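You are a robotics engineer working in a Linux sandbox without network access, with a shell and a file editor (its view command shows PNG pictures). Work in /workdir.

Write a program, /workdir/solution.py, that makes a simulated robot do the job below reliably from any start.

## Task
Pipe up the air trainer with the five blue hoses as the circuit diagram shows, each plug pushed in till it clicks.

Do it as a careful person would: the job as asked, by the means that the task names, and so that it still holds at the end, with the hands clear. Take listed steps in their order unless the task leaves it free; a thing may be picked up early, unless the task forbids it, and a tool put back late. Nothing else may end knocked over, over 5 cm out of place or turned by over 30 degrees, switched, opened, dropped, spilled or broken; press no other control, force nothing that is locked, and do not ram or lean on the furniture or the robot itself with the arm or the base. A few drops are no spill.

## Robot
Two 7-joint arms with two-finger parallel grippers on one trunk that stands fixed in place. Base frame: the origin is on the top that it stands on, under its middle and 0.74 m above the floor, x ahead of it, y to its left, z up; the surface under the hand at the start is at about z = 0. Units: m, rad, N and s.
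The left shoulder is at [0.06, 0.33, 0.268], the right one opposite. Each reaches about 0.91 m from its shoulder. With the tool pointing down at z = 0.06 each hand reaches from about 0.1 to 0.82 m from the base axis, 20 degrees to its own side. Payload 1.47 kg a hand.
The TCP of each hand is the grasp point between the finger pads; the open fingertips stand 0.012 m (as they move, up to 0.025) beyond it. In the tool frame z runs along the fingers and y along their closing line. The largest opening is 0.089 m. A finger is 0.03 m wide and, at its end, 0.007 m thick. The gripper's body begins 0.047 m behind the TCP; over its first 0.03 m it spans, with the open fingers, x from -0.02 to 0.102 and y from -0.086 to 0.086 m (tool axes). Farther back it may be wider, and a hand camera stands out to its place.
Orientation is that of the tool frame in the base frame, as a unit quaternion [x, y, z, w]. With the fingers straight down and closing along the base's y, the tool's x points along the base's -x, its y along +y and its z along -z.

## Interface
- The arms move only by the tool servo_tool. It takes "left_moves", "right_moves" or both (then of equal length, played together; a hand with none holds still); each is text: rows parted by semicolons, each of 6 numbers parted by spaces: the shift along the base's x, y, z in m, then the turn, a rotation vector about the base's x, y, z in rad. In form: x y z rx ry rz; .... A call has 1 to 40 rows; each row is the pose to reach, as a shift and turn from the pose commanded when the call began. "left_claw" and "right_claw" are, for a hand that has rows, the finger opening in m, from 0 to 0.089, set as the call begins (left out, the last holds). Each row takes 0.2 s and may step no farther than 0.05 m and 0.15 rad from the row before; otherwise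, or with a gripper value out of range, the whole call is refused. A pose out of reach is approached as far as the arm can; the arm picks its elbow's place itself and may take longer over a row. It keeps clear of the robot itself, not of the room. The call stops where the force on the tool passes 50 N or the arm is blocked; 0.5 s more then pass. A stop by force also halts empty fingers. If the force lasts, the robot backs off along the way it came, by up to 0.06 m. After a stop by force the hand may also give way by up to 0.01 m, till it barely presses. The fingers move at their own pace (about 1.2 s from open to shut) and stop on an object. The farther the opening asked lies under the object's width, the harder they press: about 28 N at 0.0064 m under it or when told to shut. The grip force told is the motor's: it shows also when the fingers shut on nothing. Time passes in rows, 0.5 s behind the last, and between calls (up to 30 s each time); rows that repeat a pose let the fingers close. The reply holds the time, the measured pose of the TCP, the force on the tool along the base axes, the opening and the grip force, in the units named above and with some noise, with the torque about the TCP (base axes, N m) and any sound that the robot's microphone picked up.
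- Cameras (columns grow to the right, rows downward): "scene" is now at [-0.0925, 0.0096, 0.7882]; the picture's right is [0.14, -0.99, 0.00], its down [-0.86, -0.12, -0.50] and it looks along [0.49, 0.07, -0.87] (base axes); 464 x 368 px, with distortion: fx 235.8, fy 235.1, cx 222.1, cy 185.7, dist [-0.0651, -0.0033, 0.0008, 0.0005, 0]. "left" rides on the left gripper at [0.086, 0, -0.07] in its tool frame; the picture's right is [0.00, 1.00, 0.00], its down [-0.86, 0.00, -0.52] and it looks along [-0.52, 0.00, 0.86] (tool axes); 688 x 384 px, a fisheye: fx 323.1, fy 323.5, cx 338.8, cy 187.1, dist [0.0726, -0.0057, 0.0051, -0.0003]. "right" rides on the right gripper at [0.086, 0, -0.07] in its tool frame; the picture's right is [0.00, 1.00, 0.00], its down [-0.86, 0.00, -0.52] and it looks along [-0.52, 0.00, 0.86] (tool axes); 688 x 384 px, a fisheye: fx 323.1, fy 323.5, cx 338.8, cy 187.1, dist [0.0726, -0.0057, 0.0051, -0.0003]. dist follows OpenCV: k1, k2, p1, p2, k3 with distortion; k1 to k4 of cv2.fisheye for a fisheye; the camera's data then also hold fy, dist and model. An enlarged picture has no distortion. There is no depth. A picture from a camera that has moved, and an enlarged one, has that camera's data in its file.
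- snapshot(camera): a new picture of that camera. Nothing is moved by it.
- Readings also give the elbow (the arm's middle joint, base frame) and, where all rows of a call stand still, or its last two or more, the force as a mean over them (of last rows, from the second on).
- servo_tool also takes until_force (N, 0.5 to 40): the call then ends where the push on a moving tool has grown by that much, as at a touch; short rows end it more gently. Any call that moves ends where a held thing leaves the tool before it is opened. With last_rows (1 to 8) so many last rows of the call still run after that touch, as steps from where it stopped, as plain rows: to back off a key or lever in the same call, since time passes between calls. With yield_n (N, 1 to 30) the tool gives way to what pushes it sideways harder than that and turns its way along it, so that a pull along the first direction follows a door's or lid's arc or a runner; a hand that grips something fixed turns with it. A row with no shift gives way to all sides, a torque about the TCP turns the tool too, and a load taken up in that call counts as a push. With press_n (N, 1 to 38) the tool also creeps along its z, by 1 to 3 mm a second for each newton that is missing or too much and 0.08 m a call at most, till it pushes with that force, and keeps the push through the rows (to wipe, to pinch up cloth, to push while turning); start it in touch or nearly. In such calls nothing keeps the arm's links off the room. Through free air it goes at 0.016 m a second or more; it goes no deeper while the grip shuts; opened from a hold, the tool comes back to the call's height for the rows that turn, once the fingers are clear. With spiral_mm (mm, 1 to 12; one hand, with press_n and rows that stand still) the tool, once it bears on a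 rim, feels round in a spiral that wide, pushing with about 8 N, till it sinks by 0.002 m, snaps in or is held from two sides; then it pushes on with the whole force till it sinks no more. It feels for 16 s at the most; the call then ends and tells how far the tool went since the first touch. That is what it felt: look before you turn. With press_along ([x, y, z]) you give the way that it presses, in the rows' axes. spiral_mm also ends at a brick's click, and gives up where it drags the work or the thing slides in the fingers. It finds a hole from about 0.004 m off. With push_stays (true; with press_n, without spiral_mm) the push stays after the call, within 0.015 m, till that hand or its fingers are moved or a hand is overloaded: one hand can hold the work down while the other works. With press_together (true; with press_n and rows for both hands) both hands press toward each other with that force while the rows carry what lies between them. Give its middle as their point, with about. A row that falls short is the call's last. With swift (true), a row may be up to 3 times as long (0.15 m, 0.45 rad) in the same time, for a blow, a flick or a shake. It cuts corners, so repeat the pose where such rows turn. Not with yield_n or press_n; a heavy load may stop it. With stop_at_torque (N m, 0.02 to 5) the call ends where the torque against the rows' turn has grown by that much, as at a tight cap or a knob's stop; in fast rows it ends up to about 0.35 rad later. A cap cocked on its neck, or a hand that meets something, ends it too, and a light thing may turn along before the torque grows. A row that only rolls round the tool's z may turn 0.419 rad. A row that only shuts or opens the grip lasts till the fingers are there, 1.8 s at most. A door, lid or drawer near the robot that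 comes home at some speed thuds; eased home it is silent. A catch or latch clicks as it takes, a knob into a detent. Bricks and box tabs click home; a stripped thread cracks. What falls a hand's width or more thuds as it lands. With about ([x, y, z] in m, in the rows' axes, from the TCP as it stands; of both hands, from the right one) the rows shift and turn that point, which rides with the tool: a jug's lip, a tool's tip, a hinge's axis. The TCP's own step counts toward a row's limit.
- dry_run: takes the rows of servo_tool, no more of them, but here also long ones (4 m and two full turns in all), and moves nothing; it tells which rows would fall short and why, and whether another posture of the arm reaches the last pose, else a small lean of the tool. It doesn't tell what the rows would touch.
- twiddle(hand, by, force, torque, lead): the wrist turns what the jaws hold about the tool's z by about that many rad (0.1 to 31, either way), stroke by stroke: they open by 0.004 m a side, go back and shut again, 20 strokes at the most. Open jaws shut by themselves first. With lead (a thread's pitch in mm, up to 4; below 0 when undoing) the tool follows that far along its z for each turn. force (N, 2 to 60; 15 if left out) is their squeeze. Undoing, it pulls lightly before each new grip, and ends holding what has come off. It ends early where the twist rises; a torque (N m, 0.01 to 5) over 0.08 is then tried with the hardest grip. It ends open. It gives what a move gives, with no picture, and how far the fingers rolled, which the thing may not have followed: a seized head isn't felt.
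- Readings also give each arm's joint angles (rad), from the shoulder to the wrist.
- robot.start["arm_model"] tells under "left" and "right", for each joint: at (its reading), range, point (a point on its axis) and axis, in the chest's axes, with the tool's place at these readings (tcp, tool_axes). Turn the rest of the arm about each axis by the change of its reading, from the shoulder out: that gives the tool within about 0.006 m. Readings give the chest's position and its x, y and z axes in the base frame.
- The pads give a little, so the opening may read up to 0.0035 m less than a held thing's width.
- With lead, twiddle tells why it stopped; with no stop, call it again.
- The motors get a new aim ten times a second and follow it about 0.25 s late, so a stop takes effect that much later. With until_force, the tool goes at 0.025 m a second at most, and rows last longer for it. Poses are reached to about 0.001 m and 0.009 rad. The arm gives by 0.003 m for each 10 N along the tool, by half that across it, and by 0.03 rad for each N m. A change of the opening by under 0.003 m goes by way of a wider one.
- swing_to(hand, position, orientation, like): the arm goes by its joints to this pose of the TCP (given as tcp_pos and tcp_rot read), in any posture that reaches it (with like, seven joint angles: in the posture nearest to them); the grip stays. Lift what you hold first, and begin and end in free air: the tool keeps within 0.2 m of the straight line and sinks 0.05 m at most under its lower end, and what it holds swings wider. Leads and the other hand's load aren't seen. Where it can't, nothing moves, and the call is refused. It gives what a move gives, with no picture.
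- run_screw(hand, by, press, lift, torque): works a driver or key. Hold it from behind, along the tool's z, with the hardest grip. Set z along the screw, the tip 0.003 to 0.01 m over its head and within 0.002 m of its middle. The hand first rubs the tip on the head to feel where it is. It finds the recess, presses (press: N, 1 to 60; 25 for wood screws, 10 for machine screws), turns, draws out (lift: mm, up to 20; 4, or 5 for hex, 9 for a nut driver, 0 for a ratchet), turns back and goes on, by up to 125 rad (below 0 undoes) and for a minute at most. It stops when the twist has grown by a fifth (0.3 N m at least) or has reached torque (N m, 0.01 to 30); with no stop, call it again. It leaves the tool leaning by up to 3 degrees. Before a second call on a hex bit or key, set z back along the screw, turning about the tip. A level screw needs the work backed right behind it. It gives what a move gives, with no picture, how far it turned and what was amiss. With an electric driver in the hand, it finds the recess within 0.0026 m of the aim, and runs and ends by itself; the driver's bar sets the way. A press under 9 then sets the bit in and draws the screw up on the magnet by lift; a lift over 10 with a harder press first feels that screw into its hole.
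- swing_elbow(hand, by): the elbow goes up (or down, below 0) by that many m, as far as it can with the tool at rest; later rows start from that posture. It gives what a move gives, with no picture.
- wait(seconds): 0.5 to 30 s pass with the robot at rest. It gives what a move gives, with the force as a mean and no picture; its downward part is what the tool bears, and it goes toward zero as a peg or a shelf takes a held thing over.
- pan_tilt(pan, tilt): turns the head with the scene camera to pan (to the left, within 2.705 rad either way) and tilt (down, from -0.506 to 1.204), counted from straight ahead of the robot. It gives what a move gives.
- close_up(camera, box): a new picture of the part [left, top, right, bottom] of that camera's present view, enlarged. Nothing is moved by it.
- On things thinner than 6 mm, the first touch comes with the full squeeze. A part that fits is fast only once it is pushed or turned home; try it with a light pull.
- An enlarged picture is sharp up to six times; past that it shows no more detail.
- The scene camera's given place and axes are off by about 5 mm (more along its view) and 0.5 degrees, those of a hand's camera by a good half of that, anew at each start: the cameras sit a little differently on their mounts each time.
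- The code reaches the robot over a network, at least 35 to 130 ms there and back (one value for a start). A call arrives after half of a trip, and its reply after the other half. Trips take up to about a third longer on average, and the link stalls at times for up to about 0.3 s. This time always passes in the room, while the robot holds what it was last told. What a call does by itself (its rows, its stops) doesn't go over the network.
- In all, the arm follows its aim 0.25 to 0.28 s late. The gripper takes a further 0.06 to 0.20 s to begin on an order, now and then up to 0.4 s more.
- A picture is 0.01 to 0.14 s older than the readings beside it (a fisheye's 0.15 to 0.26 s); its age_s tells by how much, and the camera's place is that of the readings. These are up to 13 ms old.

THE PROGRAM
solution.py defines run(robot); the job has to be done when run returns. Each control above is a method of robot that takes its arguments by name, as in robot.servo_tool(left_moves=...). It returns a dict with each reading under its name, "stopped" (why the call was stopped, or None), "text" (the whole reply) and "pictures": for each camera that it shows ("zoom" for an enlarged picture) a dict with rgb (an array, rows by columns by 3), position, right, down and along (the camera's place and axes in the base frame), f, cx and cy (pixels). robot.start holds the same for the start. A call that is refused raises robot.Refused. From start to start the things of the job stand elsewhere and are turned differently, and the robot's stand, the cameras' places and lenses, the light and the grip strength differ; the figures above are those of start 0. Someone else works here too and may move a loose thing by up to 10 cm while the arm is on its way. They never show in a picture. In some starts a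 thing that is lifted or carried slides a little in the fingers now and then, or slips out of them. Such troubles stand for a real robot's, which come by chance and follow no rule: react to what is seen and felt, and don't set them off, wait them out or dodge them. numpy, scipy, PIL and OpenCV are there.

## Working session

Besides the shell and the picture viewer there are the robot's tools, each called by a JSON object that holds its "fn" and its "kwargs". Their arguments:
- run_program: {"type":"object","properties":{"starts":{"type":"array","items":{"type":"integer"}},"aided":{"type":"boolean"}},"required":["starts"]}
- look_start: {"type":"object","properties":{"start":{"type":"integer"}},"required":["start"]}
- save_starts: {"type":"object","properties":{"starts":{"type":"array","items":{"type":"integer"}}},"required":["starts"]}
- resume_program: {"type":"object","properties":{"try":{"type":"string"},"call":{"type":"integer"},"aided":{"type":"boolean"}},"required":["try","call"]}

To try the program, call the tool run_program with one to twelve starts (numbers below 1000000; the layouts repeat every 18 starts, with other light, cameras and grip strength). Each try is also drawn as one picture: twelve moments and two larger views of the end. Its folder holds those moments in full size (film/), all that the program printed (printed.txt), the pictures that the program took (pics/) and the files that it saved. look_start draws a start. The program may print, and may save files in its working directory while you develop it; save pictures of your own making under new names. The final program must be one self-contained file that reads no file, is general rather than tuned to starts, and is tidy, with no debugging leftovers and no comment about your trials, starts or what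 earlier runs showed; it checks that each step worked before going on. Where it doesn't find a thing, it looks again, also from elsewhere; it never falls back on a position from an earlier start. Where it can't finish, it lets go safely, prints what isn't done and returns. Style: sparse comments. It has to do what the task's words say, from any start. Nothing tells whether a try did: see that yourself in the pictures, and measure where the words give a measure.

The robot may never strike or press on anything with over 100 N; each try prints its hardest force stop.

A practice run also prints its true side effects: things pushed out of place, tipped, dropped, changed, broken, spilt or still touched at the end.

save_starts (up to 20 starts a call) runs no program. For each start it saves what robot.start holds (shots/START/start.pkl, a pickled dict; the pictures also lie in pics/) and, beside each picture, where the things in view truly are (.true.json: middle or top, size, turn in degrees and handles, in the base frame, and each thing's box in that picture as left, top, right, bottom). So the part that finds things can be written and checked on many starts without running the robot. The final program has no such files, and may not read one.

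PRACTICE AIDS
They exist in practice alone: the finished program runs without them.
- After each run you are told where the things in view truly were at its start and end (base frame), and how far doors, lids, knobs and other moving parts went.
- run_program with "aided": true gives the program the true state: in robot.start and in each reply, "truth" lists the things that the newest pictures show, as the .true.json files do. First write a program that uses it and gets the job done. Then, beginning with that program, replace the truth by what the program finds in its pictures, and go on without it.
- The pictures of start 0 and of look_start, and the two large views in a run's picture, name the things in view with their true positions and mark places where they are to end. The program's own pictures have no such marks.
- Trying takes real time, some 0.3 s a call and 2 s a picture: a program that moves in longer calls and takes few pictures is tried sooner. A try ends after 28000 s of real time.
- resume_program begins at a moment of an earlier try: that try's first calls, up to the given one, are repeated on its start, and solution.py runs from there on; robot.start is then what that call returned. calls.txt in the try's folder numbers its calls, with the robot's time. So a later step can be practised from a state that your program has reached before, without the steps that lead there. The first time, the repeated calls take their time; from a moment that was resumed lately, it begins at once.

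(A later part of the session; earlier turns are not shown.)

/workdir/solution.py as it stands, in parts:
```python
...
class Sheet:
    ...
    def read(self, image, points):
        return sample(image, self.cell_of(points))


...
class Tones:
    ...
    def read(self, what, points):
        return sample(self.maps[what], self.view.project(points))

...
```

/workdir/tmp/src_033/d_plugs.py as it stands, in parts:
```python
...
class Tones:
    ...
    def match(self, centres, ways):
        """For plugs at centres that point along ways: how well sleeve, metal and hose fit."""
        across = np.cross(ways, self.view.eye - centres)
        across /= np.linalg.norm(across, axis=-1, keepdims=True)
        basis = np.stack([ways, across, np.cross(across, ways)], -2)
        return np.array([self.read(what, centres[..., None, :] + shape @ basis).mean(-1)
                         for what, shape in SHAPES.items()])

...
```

View /workdir/tmp/a.png

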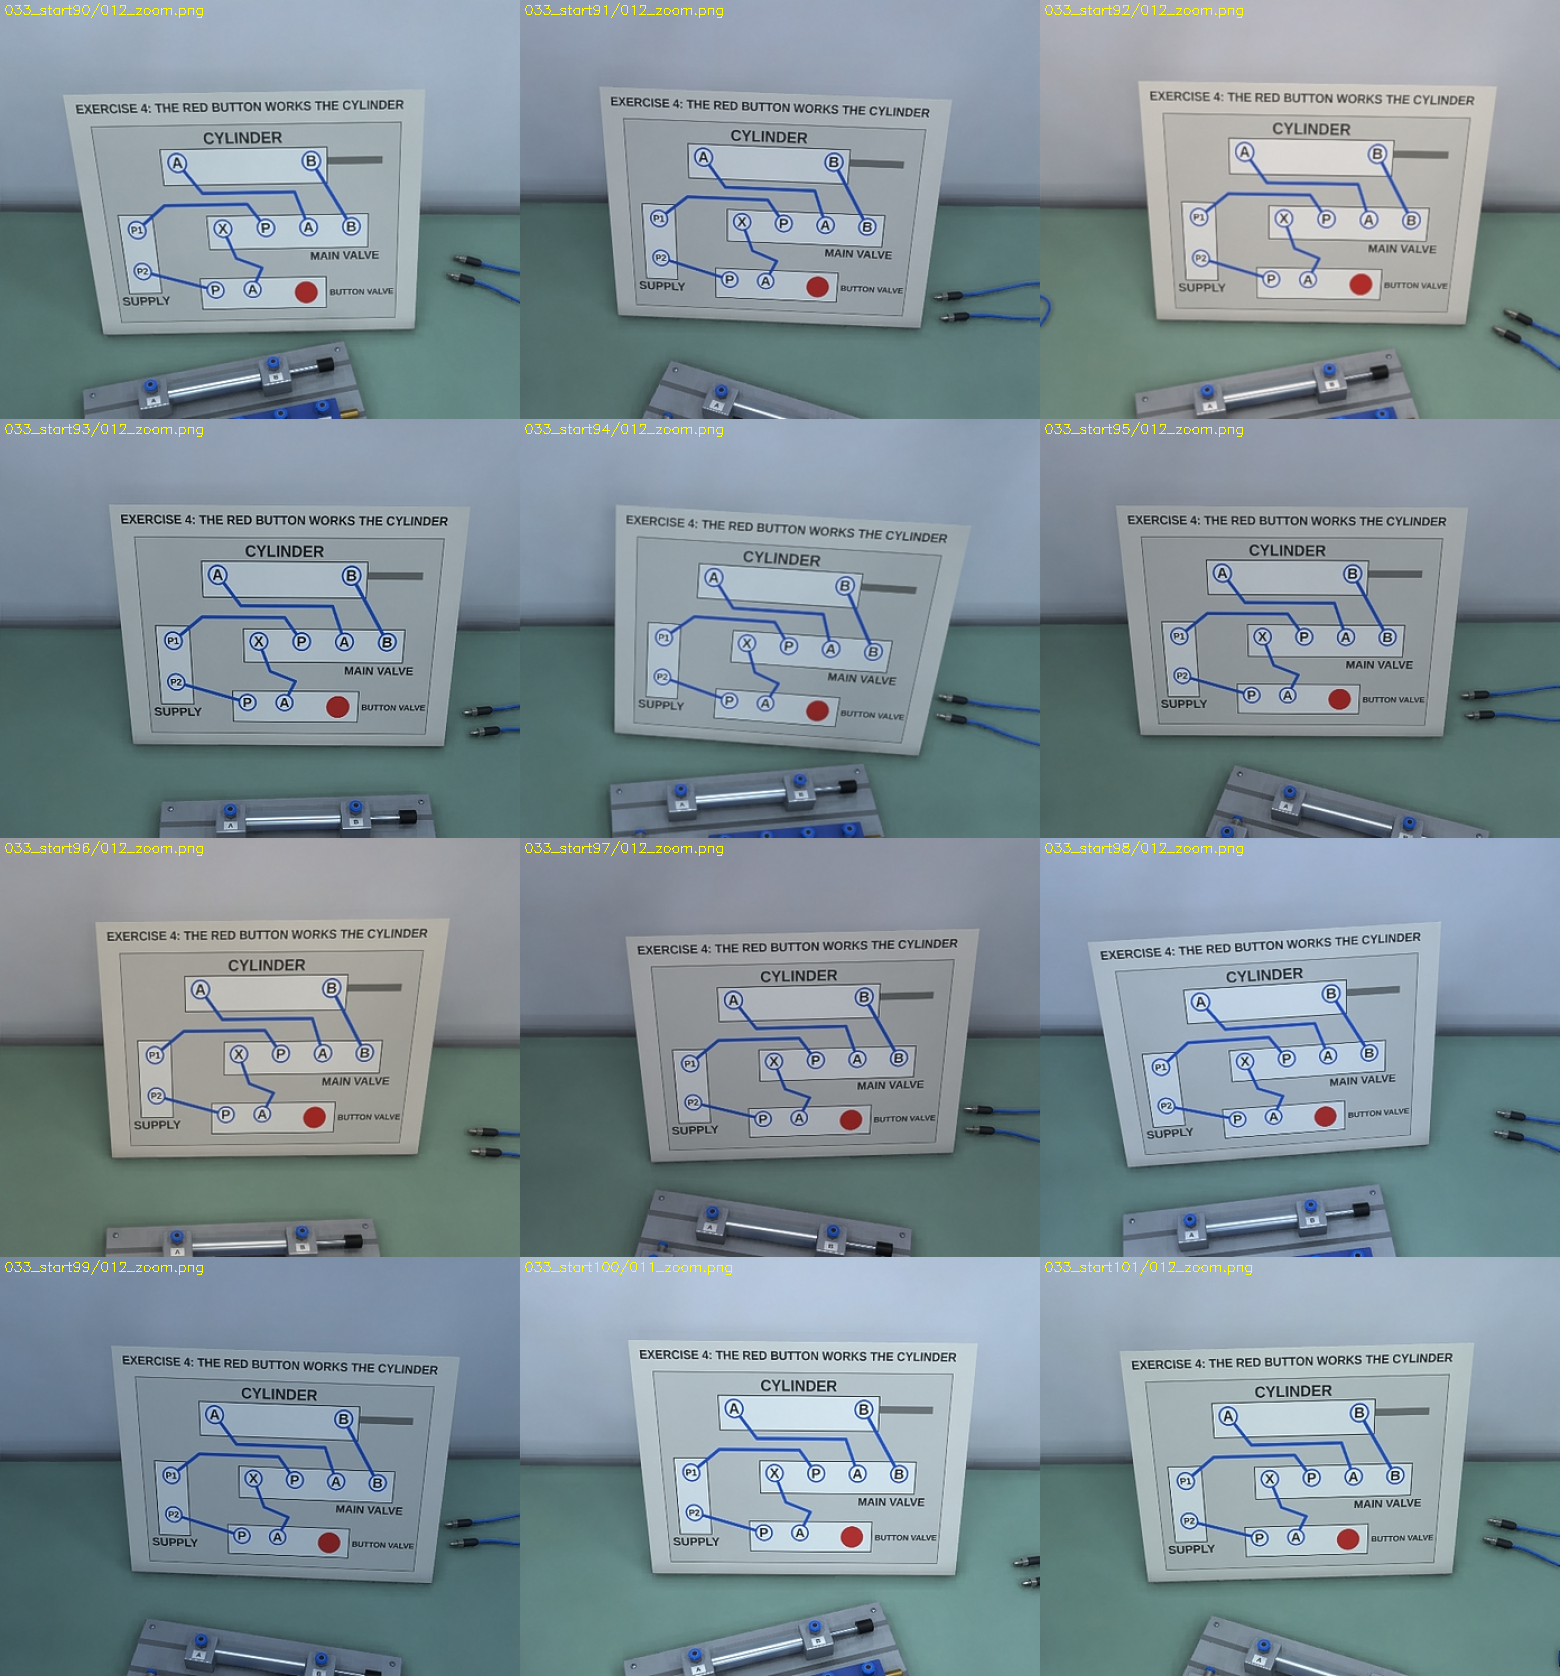

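{"fn": "run_program", "kwargs": {"starts": [102,103,104,105,106,107,109,112,113,115,116,130]}}

```text
start 102: the program ran to its end; ended at 1397 s after 631 calls; force stops 0; side effects: none; picture: runs/034_start102/film.png
truly, at the start (base frame, m): air hose middle [0.463, 0.453, 0.003]; hose plug middle [0.359, 0.461, 0.006], turned 76.0 degrees; hose plug middle [0.368, 0.496, 0.006], turned -105.0 degrees; air hose middle [0.37, 0.394, 0.003]; hose plug middle [0.269, 0.419, 0.006], turned 67.0 degrees; hose plug middle [0.283, 0.452, 0.006], turned -114.0 degrees; air hose middle [0.291, -0.494, 0.005]; hose plug middle [0.186, -0.515, 0.006], turned -88.0 degrees; hose plug middle [0.194, -0.436, 0.006], turned -111.0 degrees; air hose middle [0.281, -0.531, 0.003]; hose plug middle [0.211, -0.605, 0.006], turned 121.0 degrees; hose plug middle [0.178, -0.568, 0.006], turned -61.0 degrees; air hose middle [0.569, -0.502, 0.003]; hose plug middle [0.504, -0.421, 0.006], turned 29.0 degrees; hose plug middle [0.535, -0.404, 0.006], turned -151.0 degrees; air trainer middle [0.327, -0.03, 0.029], turned -105.0 degrees
truly, at the end (base frame, m): air hose middle [0.328, -0.17, 0.082]; hose plug middle [0.381, -0.117, 0.066], turned -41.0 degrees; hose plug middle [0.296, -0.141, 0.066], turned 135.0 degrees; air hose middle [0.355, 0.021, 0.078]; hose plug middle [0.363, 0.101, 0.066], turned -45.0 degrees; hose plug middle [0.323, -0.044, 0.066], turned -86.0 degrees; air hose middle [0.335, -0.003, 0.113]; hose plug middle [0.31, -0.092, 0.066], turned -111.0 degrees; hose plug middle [0.42, 0.028, 0.066], turned 81.0 degrees; air hose middle [0.269, 0.106, 0.071]; hose plug middle [0.314, 0.114, 0.066], turned 47.0 degrees; hose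 plug middle [0.268, 0.038, 0.066], turned 73.0 degrees; air hose middle [0.28, 0.037, 0.089]; hose plug middle [0.336, 0.004, 0.067], turned 70.0 degrees; hose plug middle [0.256, -0.005, 0.066], turned 133.0 degrees
truly, parts that move: red air button slides from 0 (shut) to 3 (open) mm: -0 at the start, -0 to -0 on the way, -0 at the end
Trying again: the right hand ended 0.173 m and 0.01 rad short (stopped in row 10 (right hand): the held thing left the tool; the commanded pose is now the measured one).
Trying again: the right arm was stopped (stopped (right hand): the held thing left the tool; the commanded pose is now the measured one).
Trying again: the left fingers missed the hose.
All five hoses have clicked in at both ends.

start 103: the program ran to its end; ended at 1130 s after 535 calls; force stops 0; side effects: none; picture: runs/034_start103/film.png
truly, at the start (base frame, m): air hose middle [0.539, 0.578, 0.003]; hose plug middle [0.435, 0.57, 0.006], turned 84.0 degrees; hose plug middle [0.438, 0.606, 0.006], turned -96.0 degrees; air hose middle [0.467, 0.475, 0.003]; hose plug middle [0.363, 0.483, 0.006], turned 76.0 degrees; hose plug middle [0.372, 0.518, 0.006], turned -104.0 degrees; air hose middle [0.373, -0.443, 0.003]; hose plug middle [0.27, -0.457, 0.006], turned 88.0 degrees; hose plug middle [0.272, -0.421, 0.006], turned -92.0 degrees; air hose middle [0.475, -0.472, 0.004]; hose plug middle [0.383, -0.525, 0.006], turned 110.0 degrees; hose plug middle [0.374, -0.487, 0.006], turned 104.0 degrees; air hose middle [0.612, -0.323, 0.003]; hose plug middle [0.588, -0.221, 0.006], turned 4.0 degrees; hose plug middle [0.624, -0.219, 0.006], turned -176.0 degrees; circuit diagram middle [0.6, 0.034, 0.133], turned -94.0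 degrees
truly, at the end (base frame, m): air hose middle [0.385, 0.057, 0.085]; hose plug middle [0.318, 0.024, 0.066], turned -74.0 degrees; hose plug middle [0.413, 0.157, 0.066], turned 139.0 degrees; air hose middle [0.339, -0.031, 0.067]; hose plug middle [0.311, -0.026, 0.066], turned -128.0 degrees; hose plug middle [0.392, 0.009, 0.066], turned -69.0 degrees; air hose middle [0.271, 0.151, 0.082]; hose plug middle [0.332, 0.123, 0.066], turned 92.0 degrees; hose plug middle [0.254, 0.104, 0.067], turned 143.0 degrees; air hose middle [0.25, 0.217, 0.071]; hose plug middle [0.297, 0.229, 0.067], turned 92.0 degrees; hose plug middle [0.26, 0.148, 0.066], turned 113.0 degrees; air hose middle [0.353, 0.154, 0.076]; hose plug middle [0.325, 0.074, 0.066], turned -100.0 degrees; hose plug middle [0.346, 0.222, 0.066], turned 34.0 degrees
truly, parts that move: red air button slides from 0 (shut) to 3 (open) mm: -0 at the start, -0 to -0 on the way, -0 at the end
Trying again: the left hand ended 0.245 m and 0.02 rad short (stopped in row 7 (left hand): the held thing left the tool; the commanded pose is now the measured one).
All five hoses have clicked in at both ends.

start 104: the program ran to its end; ended at 1146 s after 571 calls; force stops 0; side effects: none; picture: runs/034_start104/film.png
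truly, at the start (base frame, m): air hose middle [0.337, 0.362, 0.003]; hose plug middle [0.239, 0.397, 0.006], turned 61.0 degrees; hose plug middle [0.257, 0.428, 0.006], turned -119.0 degrees; air hose middle [0.517, 0.363, 0.003]; hose plug middle [0.414, 0.344, 0.007], turned -140.0 degrees; hose plug middle [0.414, 0.38, 0.006], turned -90.0 degrees; air hose middle [0.334, -0.597, 0.004]; hose plug middle [0.23, -0.619, 0.006], turned 86.0 degrees; hose plug middle [0.233, -0.583, 0.006], turned -94.0 degrees; air hose middle [0.416, -0.616, 0.003]; hose plug middle [0.331, -0.676, 0.006], turned 116.0 degrees; hose plug middle [0.315, -0.643, 0.006], turned -63.0 degrees; air hose middle [0.546, -0.438, 0.003]; hose plug middle [0.513, -0.339, 0.006], turned 9.0 degrees; hose plug middle [0.548, -0.333, 0.006], turned -172.0 degrees; circuit diagram middle [0.616, -0.058, 0.133], turned -89.0 degrees
truly, at the end (base frame, m): air hose middle [0.332, -0.265, 0.076]; hose plug middle [0.314, -0.255, 0.067], turned -56.0 degrees; hose plug middle [0.386, -0.204, 0.066], turned 133.0 degrees; air hose middle [0.368, -0.159, 0.086]; hose plug middle [0.374, -0.055, 0.066], turned -29.0 degrees; hose plug middle [0.311, -0.205, 0.066], turned 117.0 degrees; air hose middle [0.34, -0.064, 0.111]; hose plug middle [0.307, -0.155, 0.066], turned -145.0 degrees; hose plug middle [0.296, -0.006, 0.066], turned 151.0 degrees; air hose middle [0.246, -0.086, 0.074]; hose plug middle [0.246, -0.009, 0.066], turned 45.0 degrees; hose plug middle [0.227, -0.096, 0.066], turned 159.0 degrees; air hose middle [0.239, -0.094, 0.103]; hose plug middle [0.303, -0.105, 0.066], turned 98.0 degrees; hose plug middle [0.231, -0.141, 0.066], turned 156.0 degrees; red air button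 middle [0.231, -0.206, 0.052], slid to -0.0 (shut 0.0, open 0.003)
truly, parts that move: red air button slides from 0 (shut) to 3 (open) mm: -0 at the start, -0 to -0 on the way, -0 at the end
All five hoses have clicked in at both ends.

start 105: the program ran to its end; ended at 998 s after 488 calls; force stops 0; side effects: none; picture: runs/034_start105/film.png
truly, at the start (base frame, m): air hose middle [0.461, 0.488, 0.003]; hose plug middle [0.357, 0.475, 0.006], turned 88.0 degrees; hose plug middle [0.359, 0.511, 0.006], turned -93.0 degrees; air hose middle [0.388, 0.414, 0.003]; hose plug middle [0.285, 0.428, 0.006], turned 73.0 degrees; hose plug middle [0.296, 0.462, 0.006], turned -107.0 degrees; air hose middle [0.332, -0.484, 0.003]; hose plug middle [0.23, -0.505, 0.006], turned 91.0 degrees; hose plug middle [0.229, -0.469, 0.006], turned -89.0 degrees; air hose middle [0.394, -0.571, 0.003]; hose plug middle [0.29, -0.571, 0.006], turned 80.0 degrees; hose plug middle [0.296, -0.535, 0.006], turned -100.0 degrees; air hose middle [0.479, -0.363, 0.003]; hose plug middle [0.448, -0.263, 0.006], turned 8.0 degrees; hose plug middle [0.484, -0.259, 0.006], turned -173.0 degrees; circuit diagram middle [0.553, 0.06, 0.133], turned -89.0 degrees
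truly, at the end (base frame, m): air hose middle [0.327, -0.137, 0.084]; hose plug middle [0.354, -0.065, 0.066], turned -46.0 degrees; hose plug middle [0.288, -0.123, 0.067], turned 157.0 degrees; air hose middle [0.292, 0.023, 0.084]; hose plug middle [0.326, 0.083, 0.066], turned -139.0 degrees; hose plug middle [0.279, -0.074, 0.066], turned -57.0 degrees; air hose middle [0.21, 0.035, 0.086]; hose plug middle [0.261, 0.025, 0.066], turned 75.0 degrees; hose plug middle [0.192, -0.019, 0.066], turned 160.0 degrees; air hose middle [0.206, 0.074, 0.068]; hose plug middle [0.184, 0.025, 0.066], turned -81.0 degrees; hose plug middle [0.193, 0.114, 0.066], turned 45.0 degrees; air hose middle [0.272, 0.057, 0.07]; hose plug middle [0.27, -0.025, 0.066], turned -75.0 degrees; hose plug middle [0.242, 0.123, 0.066], turned 51.0 degrees
truly, parts that move: red air button slides from 0 (shut) to 3 (open) mm: -0 at the start, -0 to -0 on the way, -0 at the end
All five hoses have clicked in at both ends.

start 106: the program ran to its end; ended at 1245 s after 573 calls; force stops 0; side effects: none; picture: runs/034_start106/film.png
truly, at the start (base frame, m): air hose middle [0.415, 0.602, 0.003]; hose plug middle [0.317, 0.566, 0.006], turned 101.0 degrees; hose plug middle [0.31, 0.601, 0.006], turned -79.0 degrees; air hose middle [0.467, 0.458, 0.003]; hose plug middle [0.365, 0.478, 0.006], turned 69.0 degrees; hose plug middle [0.378, 0.512, 0.006], turned -111.0 degrees; air hose middle [0.347, -0.381, 0.003]; hose plug middle [0.264, -0.444, 0.006], turned 117.0 degrees; hose plug middle [0.247, -0.412, 0.006], turned -63.0 degrees; air hose middle [0.359, -0.537, 0.003]; hose plug middle [0.255, -0.53, 0.006], turned 76.0 degrees; hose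 plug middle [0.263, -0.495, 0.006], turned -104.0 degrees; air hose middle [0.485, -0.332, 0.003]; hose plug middle [0.497, -0.228, 0.006], turned -16.0 degrees; hose plug middle [0.532, -0.238, 0.006], turned 164.0 degrees; circuit diagram middle [0.61, 0.047, 0.133], turned -92.0 degrees
truly, at the end (base frame, m): air hose middle [0.328, -0.075, 0.068]; hose plug middle [0.369, -0.025, 0.066], turned 122.0 degrees; hose plug middle [0.297, -0.075, 0.066], turned 64.0 degrees; air hose middle [0.319, 0.068, 0.084]; hose plug middle [0.359, 0.125, 0.066], turned -129.0 degrees; hose plug middle [0.294, -0.025, 0.066], turned -62.0 degrees; air hose middle [0.306, 0.102, 0.081]; hose plug middle [0.28, 0.174, 0.066], turned -140.0 degrees; hose plug middle [0.29, 0.025, 0.066], turned 78.0 degrees; air hose middle [0.245, 0.138, 0.079]; hose plug middle [0.211, 0.085, 0.067], turned -115.0 degrees; hose plug middle [0.23, 0.171, 0.066], turned 34.0 degrees; air hose middle [0.264, 0.078, 0.092]; hose plug middle [0.287, 0.075, 0.066], turned 80.0 degrees; hose plug middle [0.214, 0.039, 0.067], turned -159.0 degrees
truly, parts that move: red air button slides from 0 (shut) to 3 (open) mm: -0 at the start, -0 to -0 on the way, -0 at the end
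All five hoses have clicked in at both ends.

start 107: the program ran to its end; ended at 1346 s after 583 calls; force stops 0; side effects: none; picture: runs/034_start107/film.png
truly, at the start (base frame, m): air hose middle [0.335, 0.557, 0.003]; hose plug middle [0.241, 0.513, 0.006], turned -76.0 degrees; hose plug middle [0.231, 0.547, 0.006], turned -75.0 degrees; air hose middle [0.253, 0.492, 0.003]; hose plug middle [0.168, 0.49, 0.006], turned 113.0 degrees; hose plug middle [0.154, 0.523, 0.006], turned -66.0 degrees; air hose middle [0.228, -0.409, 0.003]; hose plug middle [0.131, -0.447, 0.006], turned 101.0 degrees; hose plug middle [0.124, -0.411, 0.006], turned -79.0 degrees; air hose middle [0.369, -0.532, 0.003]; hose plug middle [0.277, -0.58, 0.006], turned 107.0 degrees; hose plug middle [0.266, -0.545, 0.006], turned -73.0 degrees; air hose middle [0.475, -0.406, 0.003]; hose plug middle [0.456, -0.304, 0.006], turned 1.0 degrees; hose plug middle [0.492, -0.303, 0.006], turned -180.0 degrees
truly, at the end (base frame, m): air hose middle [0.257, -0.061, 0.084]; hose plug middle [0.263, 0.042, 0.066], turned -33.0 degrees; hose plug middle [0.199, -0.109, 0.066], turned 116.0 degrees; air hose middle [0.234, -0.12, 0.148]; hose plug middle [0.204, -0.158, 0.066], turned 159.0 degrees; hose plug middle [0.275, -0.108, 0.066], turned -46.0 degrees; air hose middle [0.189, -0.004, 0.086]; hose plug middle [0.184, 0.091, 0.066], turned 49.0 degrees; hose plug middle [0.195, -0.059, 0.066], turned 126.0 degrees; air hose middle [0.09, 0.075, 0.103]; hose plug middle [0.134, 0.087, 0.066], turned 101.0 degrees; hose plug middle [0.115, 0.0, 0.066], turned 136.0 degrees; air hose middle [0.123, 0.018, 0.113]; hose plug middle [0.119, -0.045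, 0.066], turned -147.0 degrees; hose plug middle [0.191, -0.009, 0.066], turned 62.0 degrees
truly, parts that move: red air button slides from 0 (shut) to 3 (open) mm: -0 at the start, -0 to -0 on the way, -0 at the end
All five hoses have clicked in at both ends.

start 109: the program ran to its end; ended at 1253 s after 564 calls; force stops 0; side effects: none; picture: runs/034_start109/film.png
truly, at the start (base frame, m): air hose middle [0.349, 0.512, 0.003]; hose plug middle [0.245, 0.52, 0.006], turned 75.0 degrees; hose plug middle [0.254, 0.555, 0.006], turned -105.0 degrees; air hose middle [0.425, 0.447, 0.003]; hose plug middle [0.324, 0.424, 0.006], turned 93.0 degrees; hose plug middle [0.322, 0.461, 0.006], turned -88.0 degrees; air hose middle [0.239, -0.537, 0.007]; hose plug middle [0.135, -0.531, 0.006], turned 72.0 degrees; hose plug middle [0.146, -0.497, 0.006], turned -107.0 degrees; air hose middle [0.303, -0.553, 0.003]; hose plug middle [0.206, -0.514, 0.006], turned 57.0 degrees; hose plug middle [0.225, -0.483, 0.006], turned -123.0 degrees; air hose middle [0.496, -0.352, 0.003]; hose plug middle [0.466, -0.252, 0.006], turned 7.0 degrees; hose plug middle [0.502, -0.248, 0.006], turned -173.0 degrees; circuit diagram middle [0.553, 0.002, 0.133], turned -92.0 degrees
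truly, at the end (base frame, m): air hose middle [0.216, -0.111, 0.069]; hose plug middle [0.271, -0.08, 0.066], turned 121.0 degrees; hose plug middle [0.185, -0.099, 0.066], turned 45.0 degrees; air hose middle [0.256, 0.041, 0.089]; hose plug middle [0.319, 0.062, 0.066], turned -167.0 degrees; hose plug middle [0.202, -0.051, 0.066], turned -46.0 degrees; air hose middle [0.269, 0.072, 0.087]; hose plug middle [0.266, 0.138, 0.066], turned -144.0 degrees; hose plug middle [0.217, -0.004, 0.066], turned 13.0 degrees; air hose middle [0.211, 0.11, 0.068]; hose plug middle [0.167, 0.082, 0.066], turned -112.0 degrees; hose plug middle [0.218, 0.154, 0.066], turned 35.0 degrees; air hose middle [0.186, 0.074, 0.075]; hose plug middle [0.233, 0.043, 0.066], turned 71.0 degrees; hose plug middle [0.153, 0.039, 0.066], turned 132.0 degrees
truly, parts that move: red air button slides from 0 (shut) to 3 (open) mm: -0 at the start, -0 to -0 on the way, -0 at the end
All five hoses have clicked in at both ends.

start 112: the program ran to its end; ended at 1363 s after 673 calls; force stops 0; side effects: none; picture: runs/034_start112/film.png
truly, at the start (base frame, m): air hose middle [0.408, 0.445, 0.003]; hose plug middle [0.308, 0.419, 0.006], turned -83.0 degrees; hose plug middle [0.304, 0.456, 0.006], turned -86.0 degrees; air hose middle [0.366, 0.394, 0.004]; hose plug middle [0.274, 0.344, 0.006], turned 109.0 degrees; hose plug middle [0.263, 0.378, 0.006], turned -69.0 degrees; air hose middle [0.234, -0.582, 0.004]; hose plug middle [0.14, -0.611, 0.006], turned 112.0 degrees; hose plug middle [0.127, -0.578, 0.006], turned -68.0 degrees; air hose middle [0.314, -0.533, 0.003]; hose plug middle [0.226, -0.59, 0.006], turned 114.0 degrees; hose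 plug middle [0.212, -0.557, 0.006], turned -67.0 degrees; air hose middle [0.491, -0.488, 0.003]; hose plug middle [0.5, -0.384, 0.006], turned -15.0 degrees; hose plug middle [0.535, -0.393, 0.006], turned 165.0 degrees; circuit diagram middle [0.551, -0.126, 0.133], turned -95.0 degrees
truly, at the end (base frame, m): air hose middle [0.309, -0.059, 0.086]; hose plug middle [0.291, -0.153, 0.066], turned 112.0 degrees; hose plug middle [0.351, -0.001, 0.066], turned 31.0 degrees; air hose middle [0.326, -0.204, 0.069]; hose plug middle [0.366, -0.15, 0.066], turned 100.0 degrees; hose plug middle [0.296, -0.203, 0.066], turned 65.0 degrees; air hose middle [0.232, 0.002, 0.076]; hose plug middle [0.205, -0.045, 0.066], turned -147.0 degrees; hose plug middle [0.221, 0.042, 0.066], turned 45.0 degrees; air hose middle [0.22, -0.024, 0.097]; hose plug middle [0.209, -0.09, 0.066], turned 156.0 degrees; hose plug middle [0.281, -0.053, 0.066], turned 87.0 degrees; air hose middle [0.269, -0.055, 0.099]; hose plug middle [0.271, 0.046, 0.068], turned 34.0 degrees; hose plug middle [0.286, -0.103, 0.066], turned 155.0 degrees; red air button middle [0.211, -0.155, 0.052], slid to -0.0 (shut 0.0, open 0.003)
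truly, parts that move: red air button slides from 0 (shut) to 3 (open) mm: -0 at the start, -0 to -0 on the way, -0 at the end
Trying again: the left fingers missed the hose.
Trying again: the left fingers missed the hose.
Trying again: the left fingers missed the hose.
All five hoses have clicked in at both ends.

start 113: the program ran to its end; ended at 1280 s after 584 calls; force stops 0; side effects: none; picture: runs/034_start113/film.png
truly, at the start (base frame, m): air hose middle [0.438, 0.543, 0.003]; hose plug middle [0.335, 0.527, 0.006], turned 89.0 degrees; hose plug middle [0.335, 0.563, 0.006], turned -91.0 degrees; air hose middle [0.421, 0.468, 0.003]; hose plug middle [0.32, 0.444, 0.006], turned 94.0 degrees; hose plug middle [0.318, 0.48, 0.006], turned -86.0 degrees; air hose middle [0.233, -0.552, 0.003]; hose plug middle [0.13, -0.538, 0.006], turned 72.0 degrees; hose plug middle [0.141, -0.503, 0.006], turned -108.0 degrees; air hose middle [0.415, -0.599, 0.002]; hose plug middle [0.315, -0.585, 0.006], turned 80.0 degrees; hose plug middle [0.32, -0.548, 0.006], turned 72.0 degrees; air hose middle [0.52, -0.367, 0.003]; hose plug middle [0.497, -0.265, 0.006], turned 3.0 degrees; hose plug middle [0.533, -0.264, 0.006], turned -178.0 degrees; circuit diagram middle [0.56, -0.001, 0.133], turned -91.0 degrees
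truly, at the end (base frame, m): air hose middle [0.226, -0.181, 0.082]; hose plug middle [0.214, -0.161, 0.066], turned -54.0 degrees; hose plug middle [0.3, -0.141, 0.066], turned 139.0 degrees; air hose middle [0.283, -0.022, 0.092]; hose plug middle [0.344, 0.003, 0.066], turned -166.0 degrees; hose plug middle [0.229, -0.113, 0.067], turned -46.0 degrees; air hose middle [0.209, 0.029, 0.096]; hose plug middle [0.259, -0.018, 0.066], turned 75.0 degrees; hose plug middle [0.178, -0.024, 0.066], turned 74.0 degrees; air hose middle [0.198, 0.098, 0.085]; hose plug middle [0.241, 0.092, 0.066], turned 53.0 degrees; hose plug middle [0.192, 0.019, 0.066], turned 54.0 degrees; air hose middle [0.292, 0.013, 0.083]; hose plug middle [0.244, -0.066, 0.066], turned -137.0 degrees; hose plug middle [0.289, 0.078, 0.066], turned 57.0 degrees
truly, parts that move: red air button slides from 0 (shut) to 3 (open) mm: -0 at the start, -0 to -0 on the way, -0 at the end
All five hoses have clicked in at both ends.

start 115: the program ran to its end; ended at 1289 s after 586 calls; force stops 0; side effects: none; picture: runs/034_start115/film.png
truly, at the start (base frame, m): air hose middle [0.221, 0.47, 0.003]; hose plug middle [0.128, 0.518, 0.006], turned 55.0 degrees; hose plug middle [0.15, 0.547, 0.006], turned 52.0 degrees; air hose middle [0.273, 0.466, 0.005]; hose plug middle [0.18, 0.424, 0.006], turned -75.0 degrees; hose plug middle [0.167, 0.455, 0.006], turned 90.0 degrees; air hose middle [0.184, -0.449, 0.003]; air hose middle [0.185, -0.579, 0.003]; air hose middle [0.461, -0.398, 0.003]; hose plug middle [0.453, -0.295, 0.006], turned -5.0 degrees; hose plug middle [0.489, -0.298, 0.006], turned 174.0 degrees; circuit diagram middle [0.503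, -0.039, 0.133], turned -88.0 degrees
truly, at the end (base frame, m): air hose middle [0.219, -0.108, 0.073]; hose plug middle [0.187, -0.106, 0.066], turned -160.0 degrees; hose plug middle [0.269, -0.074, 0.066], turned -69.0 degrees; air hose middle [0.264, -0.022, 0.082]; hose plug middle [0.196, -0.056, 0.066], turned -57.0 degrees; hose plug middle [0.294, 0.074, 0.066], turned 115.0 degrees; air hose middle [0.145, 0.079, 0.12]; hose plug middle [0.134, 0.025, 0.066], turned -159.0 degrees; hose plug middle [0.213, 0.042, 0.067], turned 65.0 degrees; air hose middle [0.146, 0.077, 0.092]; hose plug middle [0.18, 0.149, 0.066], turned 28.0 degrees; hose plug middle [0.142, 0.07, 0.066], turned 142.0 degrees; air hose middle [0.203, 0.045, 0.098]; hose plug middle [0.23, 0.141, 0.066], turned 28.0 degrees; hose plug middle [0.204, -0.007, 0.066], turned 136.0 degrees
truly, parts that move: red air button slides from 0 (shut) to 3 (open) mm: -0 at the start, -0 to -0 on the way, -0 at the end
All five hoses have clicked in at both ends.

start 116: the program ran to its end; ended at 1240 s after 559 calls; force stops 0; side effects: none; picture: runs/034_start116/film.png
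truly, at the start (base frame, m): air hose middle [0.397, 0.512, 0.003]; hose plug middle [0.293, 0.511, 0.006], turned -101.0 degrees; hose plug middle [0.299, 0.547, 0.006], turned -100.0 degrees; air hose middle [0.25, 0.499, 0.003]; hose plug middle [0.166, 0.489, 0.006], turned 118.0 degrees; hose plug middle [0.149, 0.521, 0.006], turned -63.0 degrees; air hose middle [0.232, -0.457, 0.003]; hose plug middle [0.13, -0.475, 0.006], turned 90.0 degrees; hose plug middle [0.13, -0.439, 0.006], turned -90.0 degrees; air hose middle [0.377, -0.591, 0.003]; hose plug middle [0.273, -0.588, 0.006], turned 78.0 degrees; hose plug middle [0.281, -0.552, 0.006], turned 79.0 degrees; air hose middle [0.432, -0.411, 0.003]; hose plug middle [0.441, -0.307, 0.006], turned -15.0 degrees; hose plug middle [0.476, -0.317, 0.006], turned 165.0 degrees; circuit diagram middle [0.503, 0.025, 0.133], turned -85.0 degrees
truly, at the end (base frame, m): air hose middle [0.283, 0.021, 0.086]; hose plug middle [0.282, 0.125, 0.066], turned -24.0 degrees; hose plug middle [0.227, -0.029, 0.066], turned 123.0 degrees; air hose middle [0.303, -0.061, 0.078]; hose plug middle [0.302, -0.024, 0.066], turned 109.0 degrees; hose plug middle [0.234, -0.078, 0.066], turned 35.0 degrees; air hose middle [0.203, 0.067, 0.097]; hose plug middle [0.201, 0.17, 0.066], turned 40.0 degrees; hose plug middle [0.221, 0.021, 0.066], turned 157.0 degrees; air hose middle [0.16, 0.125, 0.07]; hose plug middle [0.138, 0.076, 0.066], turned -83.0 degrees; hose plug middle [0.151, 0.163, 0.066], turned 46.0 degrees; air hose middle [0.143, 0.093, 0.114]; hose plug middle [0.143, 0.031, 0.066], turned -140.0 degrees; hose plug middle [0.214, 0.071, 0.066], turned 64.0 degrees
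truly, parts that move: red air button slides from 0 (shut) to 3 (open) mm: -0 at the start, -0 to -0 on the way, -0 at the end
All five hoses have clicked in at both ends.

start 130: the program ran to its end; ended at 1737 s after 760 calls; force stops 0; side effects: none; picture: runs/034_start130/film.png
truly, at the start (base frame, m): air hose middle [0.409, 0.445, 0.003]; hose plug middle [0.308, 0.419, 0.006], turned -83.0 degrees; hose plug middle [0.304, 0.456, 0.006], turned -86.0 degrees; air hose middle [0.366, 0.394, 0.004]; hose plug middle [0.274, 0.344, 0.006], turned 109.0 degrees; hose plug middle [0.263, 0.378, 0.006], turned -69.0 degrees; air hose middle [0.233, -0.582, 0.004]; hose plug middle [0.14, -0.611, 0.006], turned 112.0 degrees; hose plug middle [0.126, -0.578, 0.006], turned -68.0 degrees; air hose middle [0.313, -0.533, 0.003]; hose plug middle [0.226, -0.59, 0.006], turned 114.0 degrees; hose plug middle [0.212, -0.557, 0.006], turned -67.0 degrees; air hose middle [0.491, -0.488, 0.003]; circuit diagram middle [0.551, -0.127, 0.133], turned -95.0 degrees; air trainer middle [0.284, -0.088, 0.029], turned -84.0 degrees; red air button middle [0.21, -0.155, 0.052], slid to -0.0 (shut 0.0, open 0.003)
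truly, at the end (base frame, m): air hose middle [0.321, -0.084, 0.066]; hose plug middle [0.351, -0.001, 0.066], turned 91.0 degrees; hose plug middle [0.291, -0.153, 0.066], turned 111.0 degrees; air hose middle [0.326, -0.202, 0.069]; hose plug middle [0.366, -0.15, 0.066], turned 99.0 degrees; hose plug middle [0.295, -0.203, 0.066], turned 63.0 degrees; air hose middle [0.234, 0.002, 0.074]; hose plug middle [0.205, -0.045, 0.066], turned -144.0 degrees; hose plug middle [0.221, 0.042, 0.066], turned 45.0 degrees; air hose middle [0.229, -0.045, 0.068]; hose plug middle [0.281, -0.053, 0.066], turned 87.0 degrees; hose plug middle [0.209, -0.09, 0.066], turned 155.0 degrees; air hose middle [0.294, -0.02, 0.072]; hose plug middle [0.286, -0.103, 0.066], turned -86.0 degrees; hose plug middle [0.271, 0.047, 0.066], turned 34.0 degrees; red air button middle [0.21, -0.155, 0.052], slid to -0.0 (shut 0.0, open 0.003)
truly, parts that move: red air button slides from 0 (shut) to 3 (open) mm: -0 at the start, -0 to -0 on the way, -0 at the end
Trying again: the left arm was stopped (stopped (right hand): the held thing left the tool; the commanded pose is now the measured one).
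Trying again: there is no room to lay the hose's loose end.
Trying again: the left fingers missed the hose.
All five hoses have clicked in at both ends.
```

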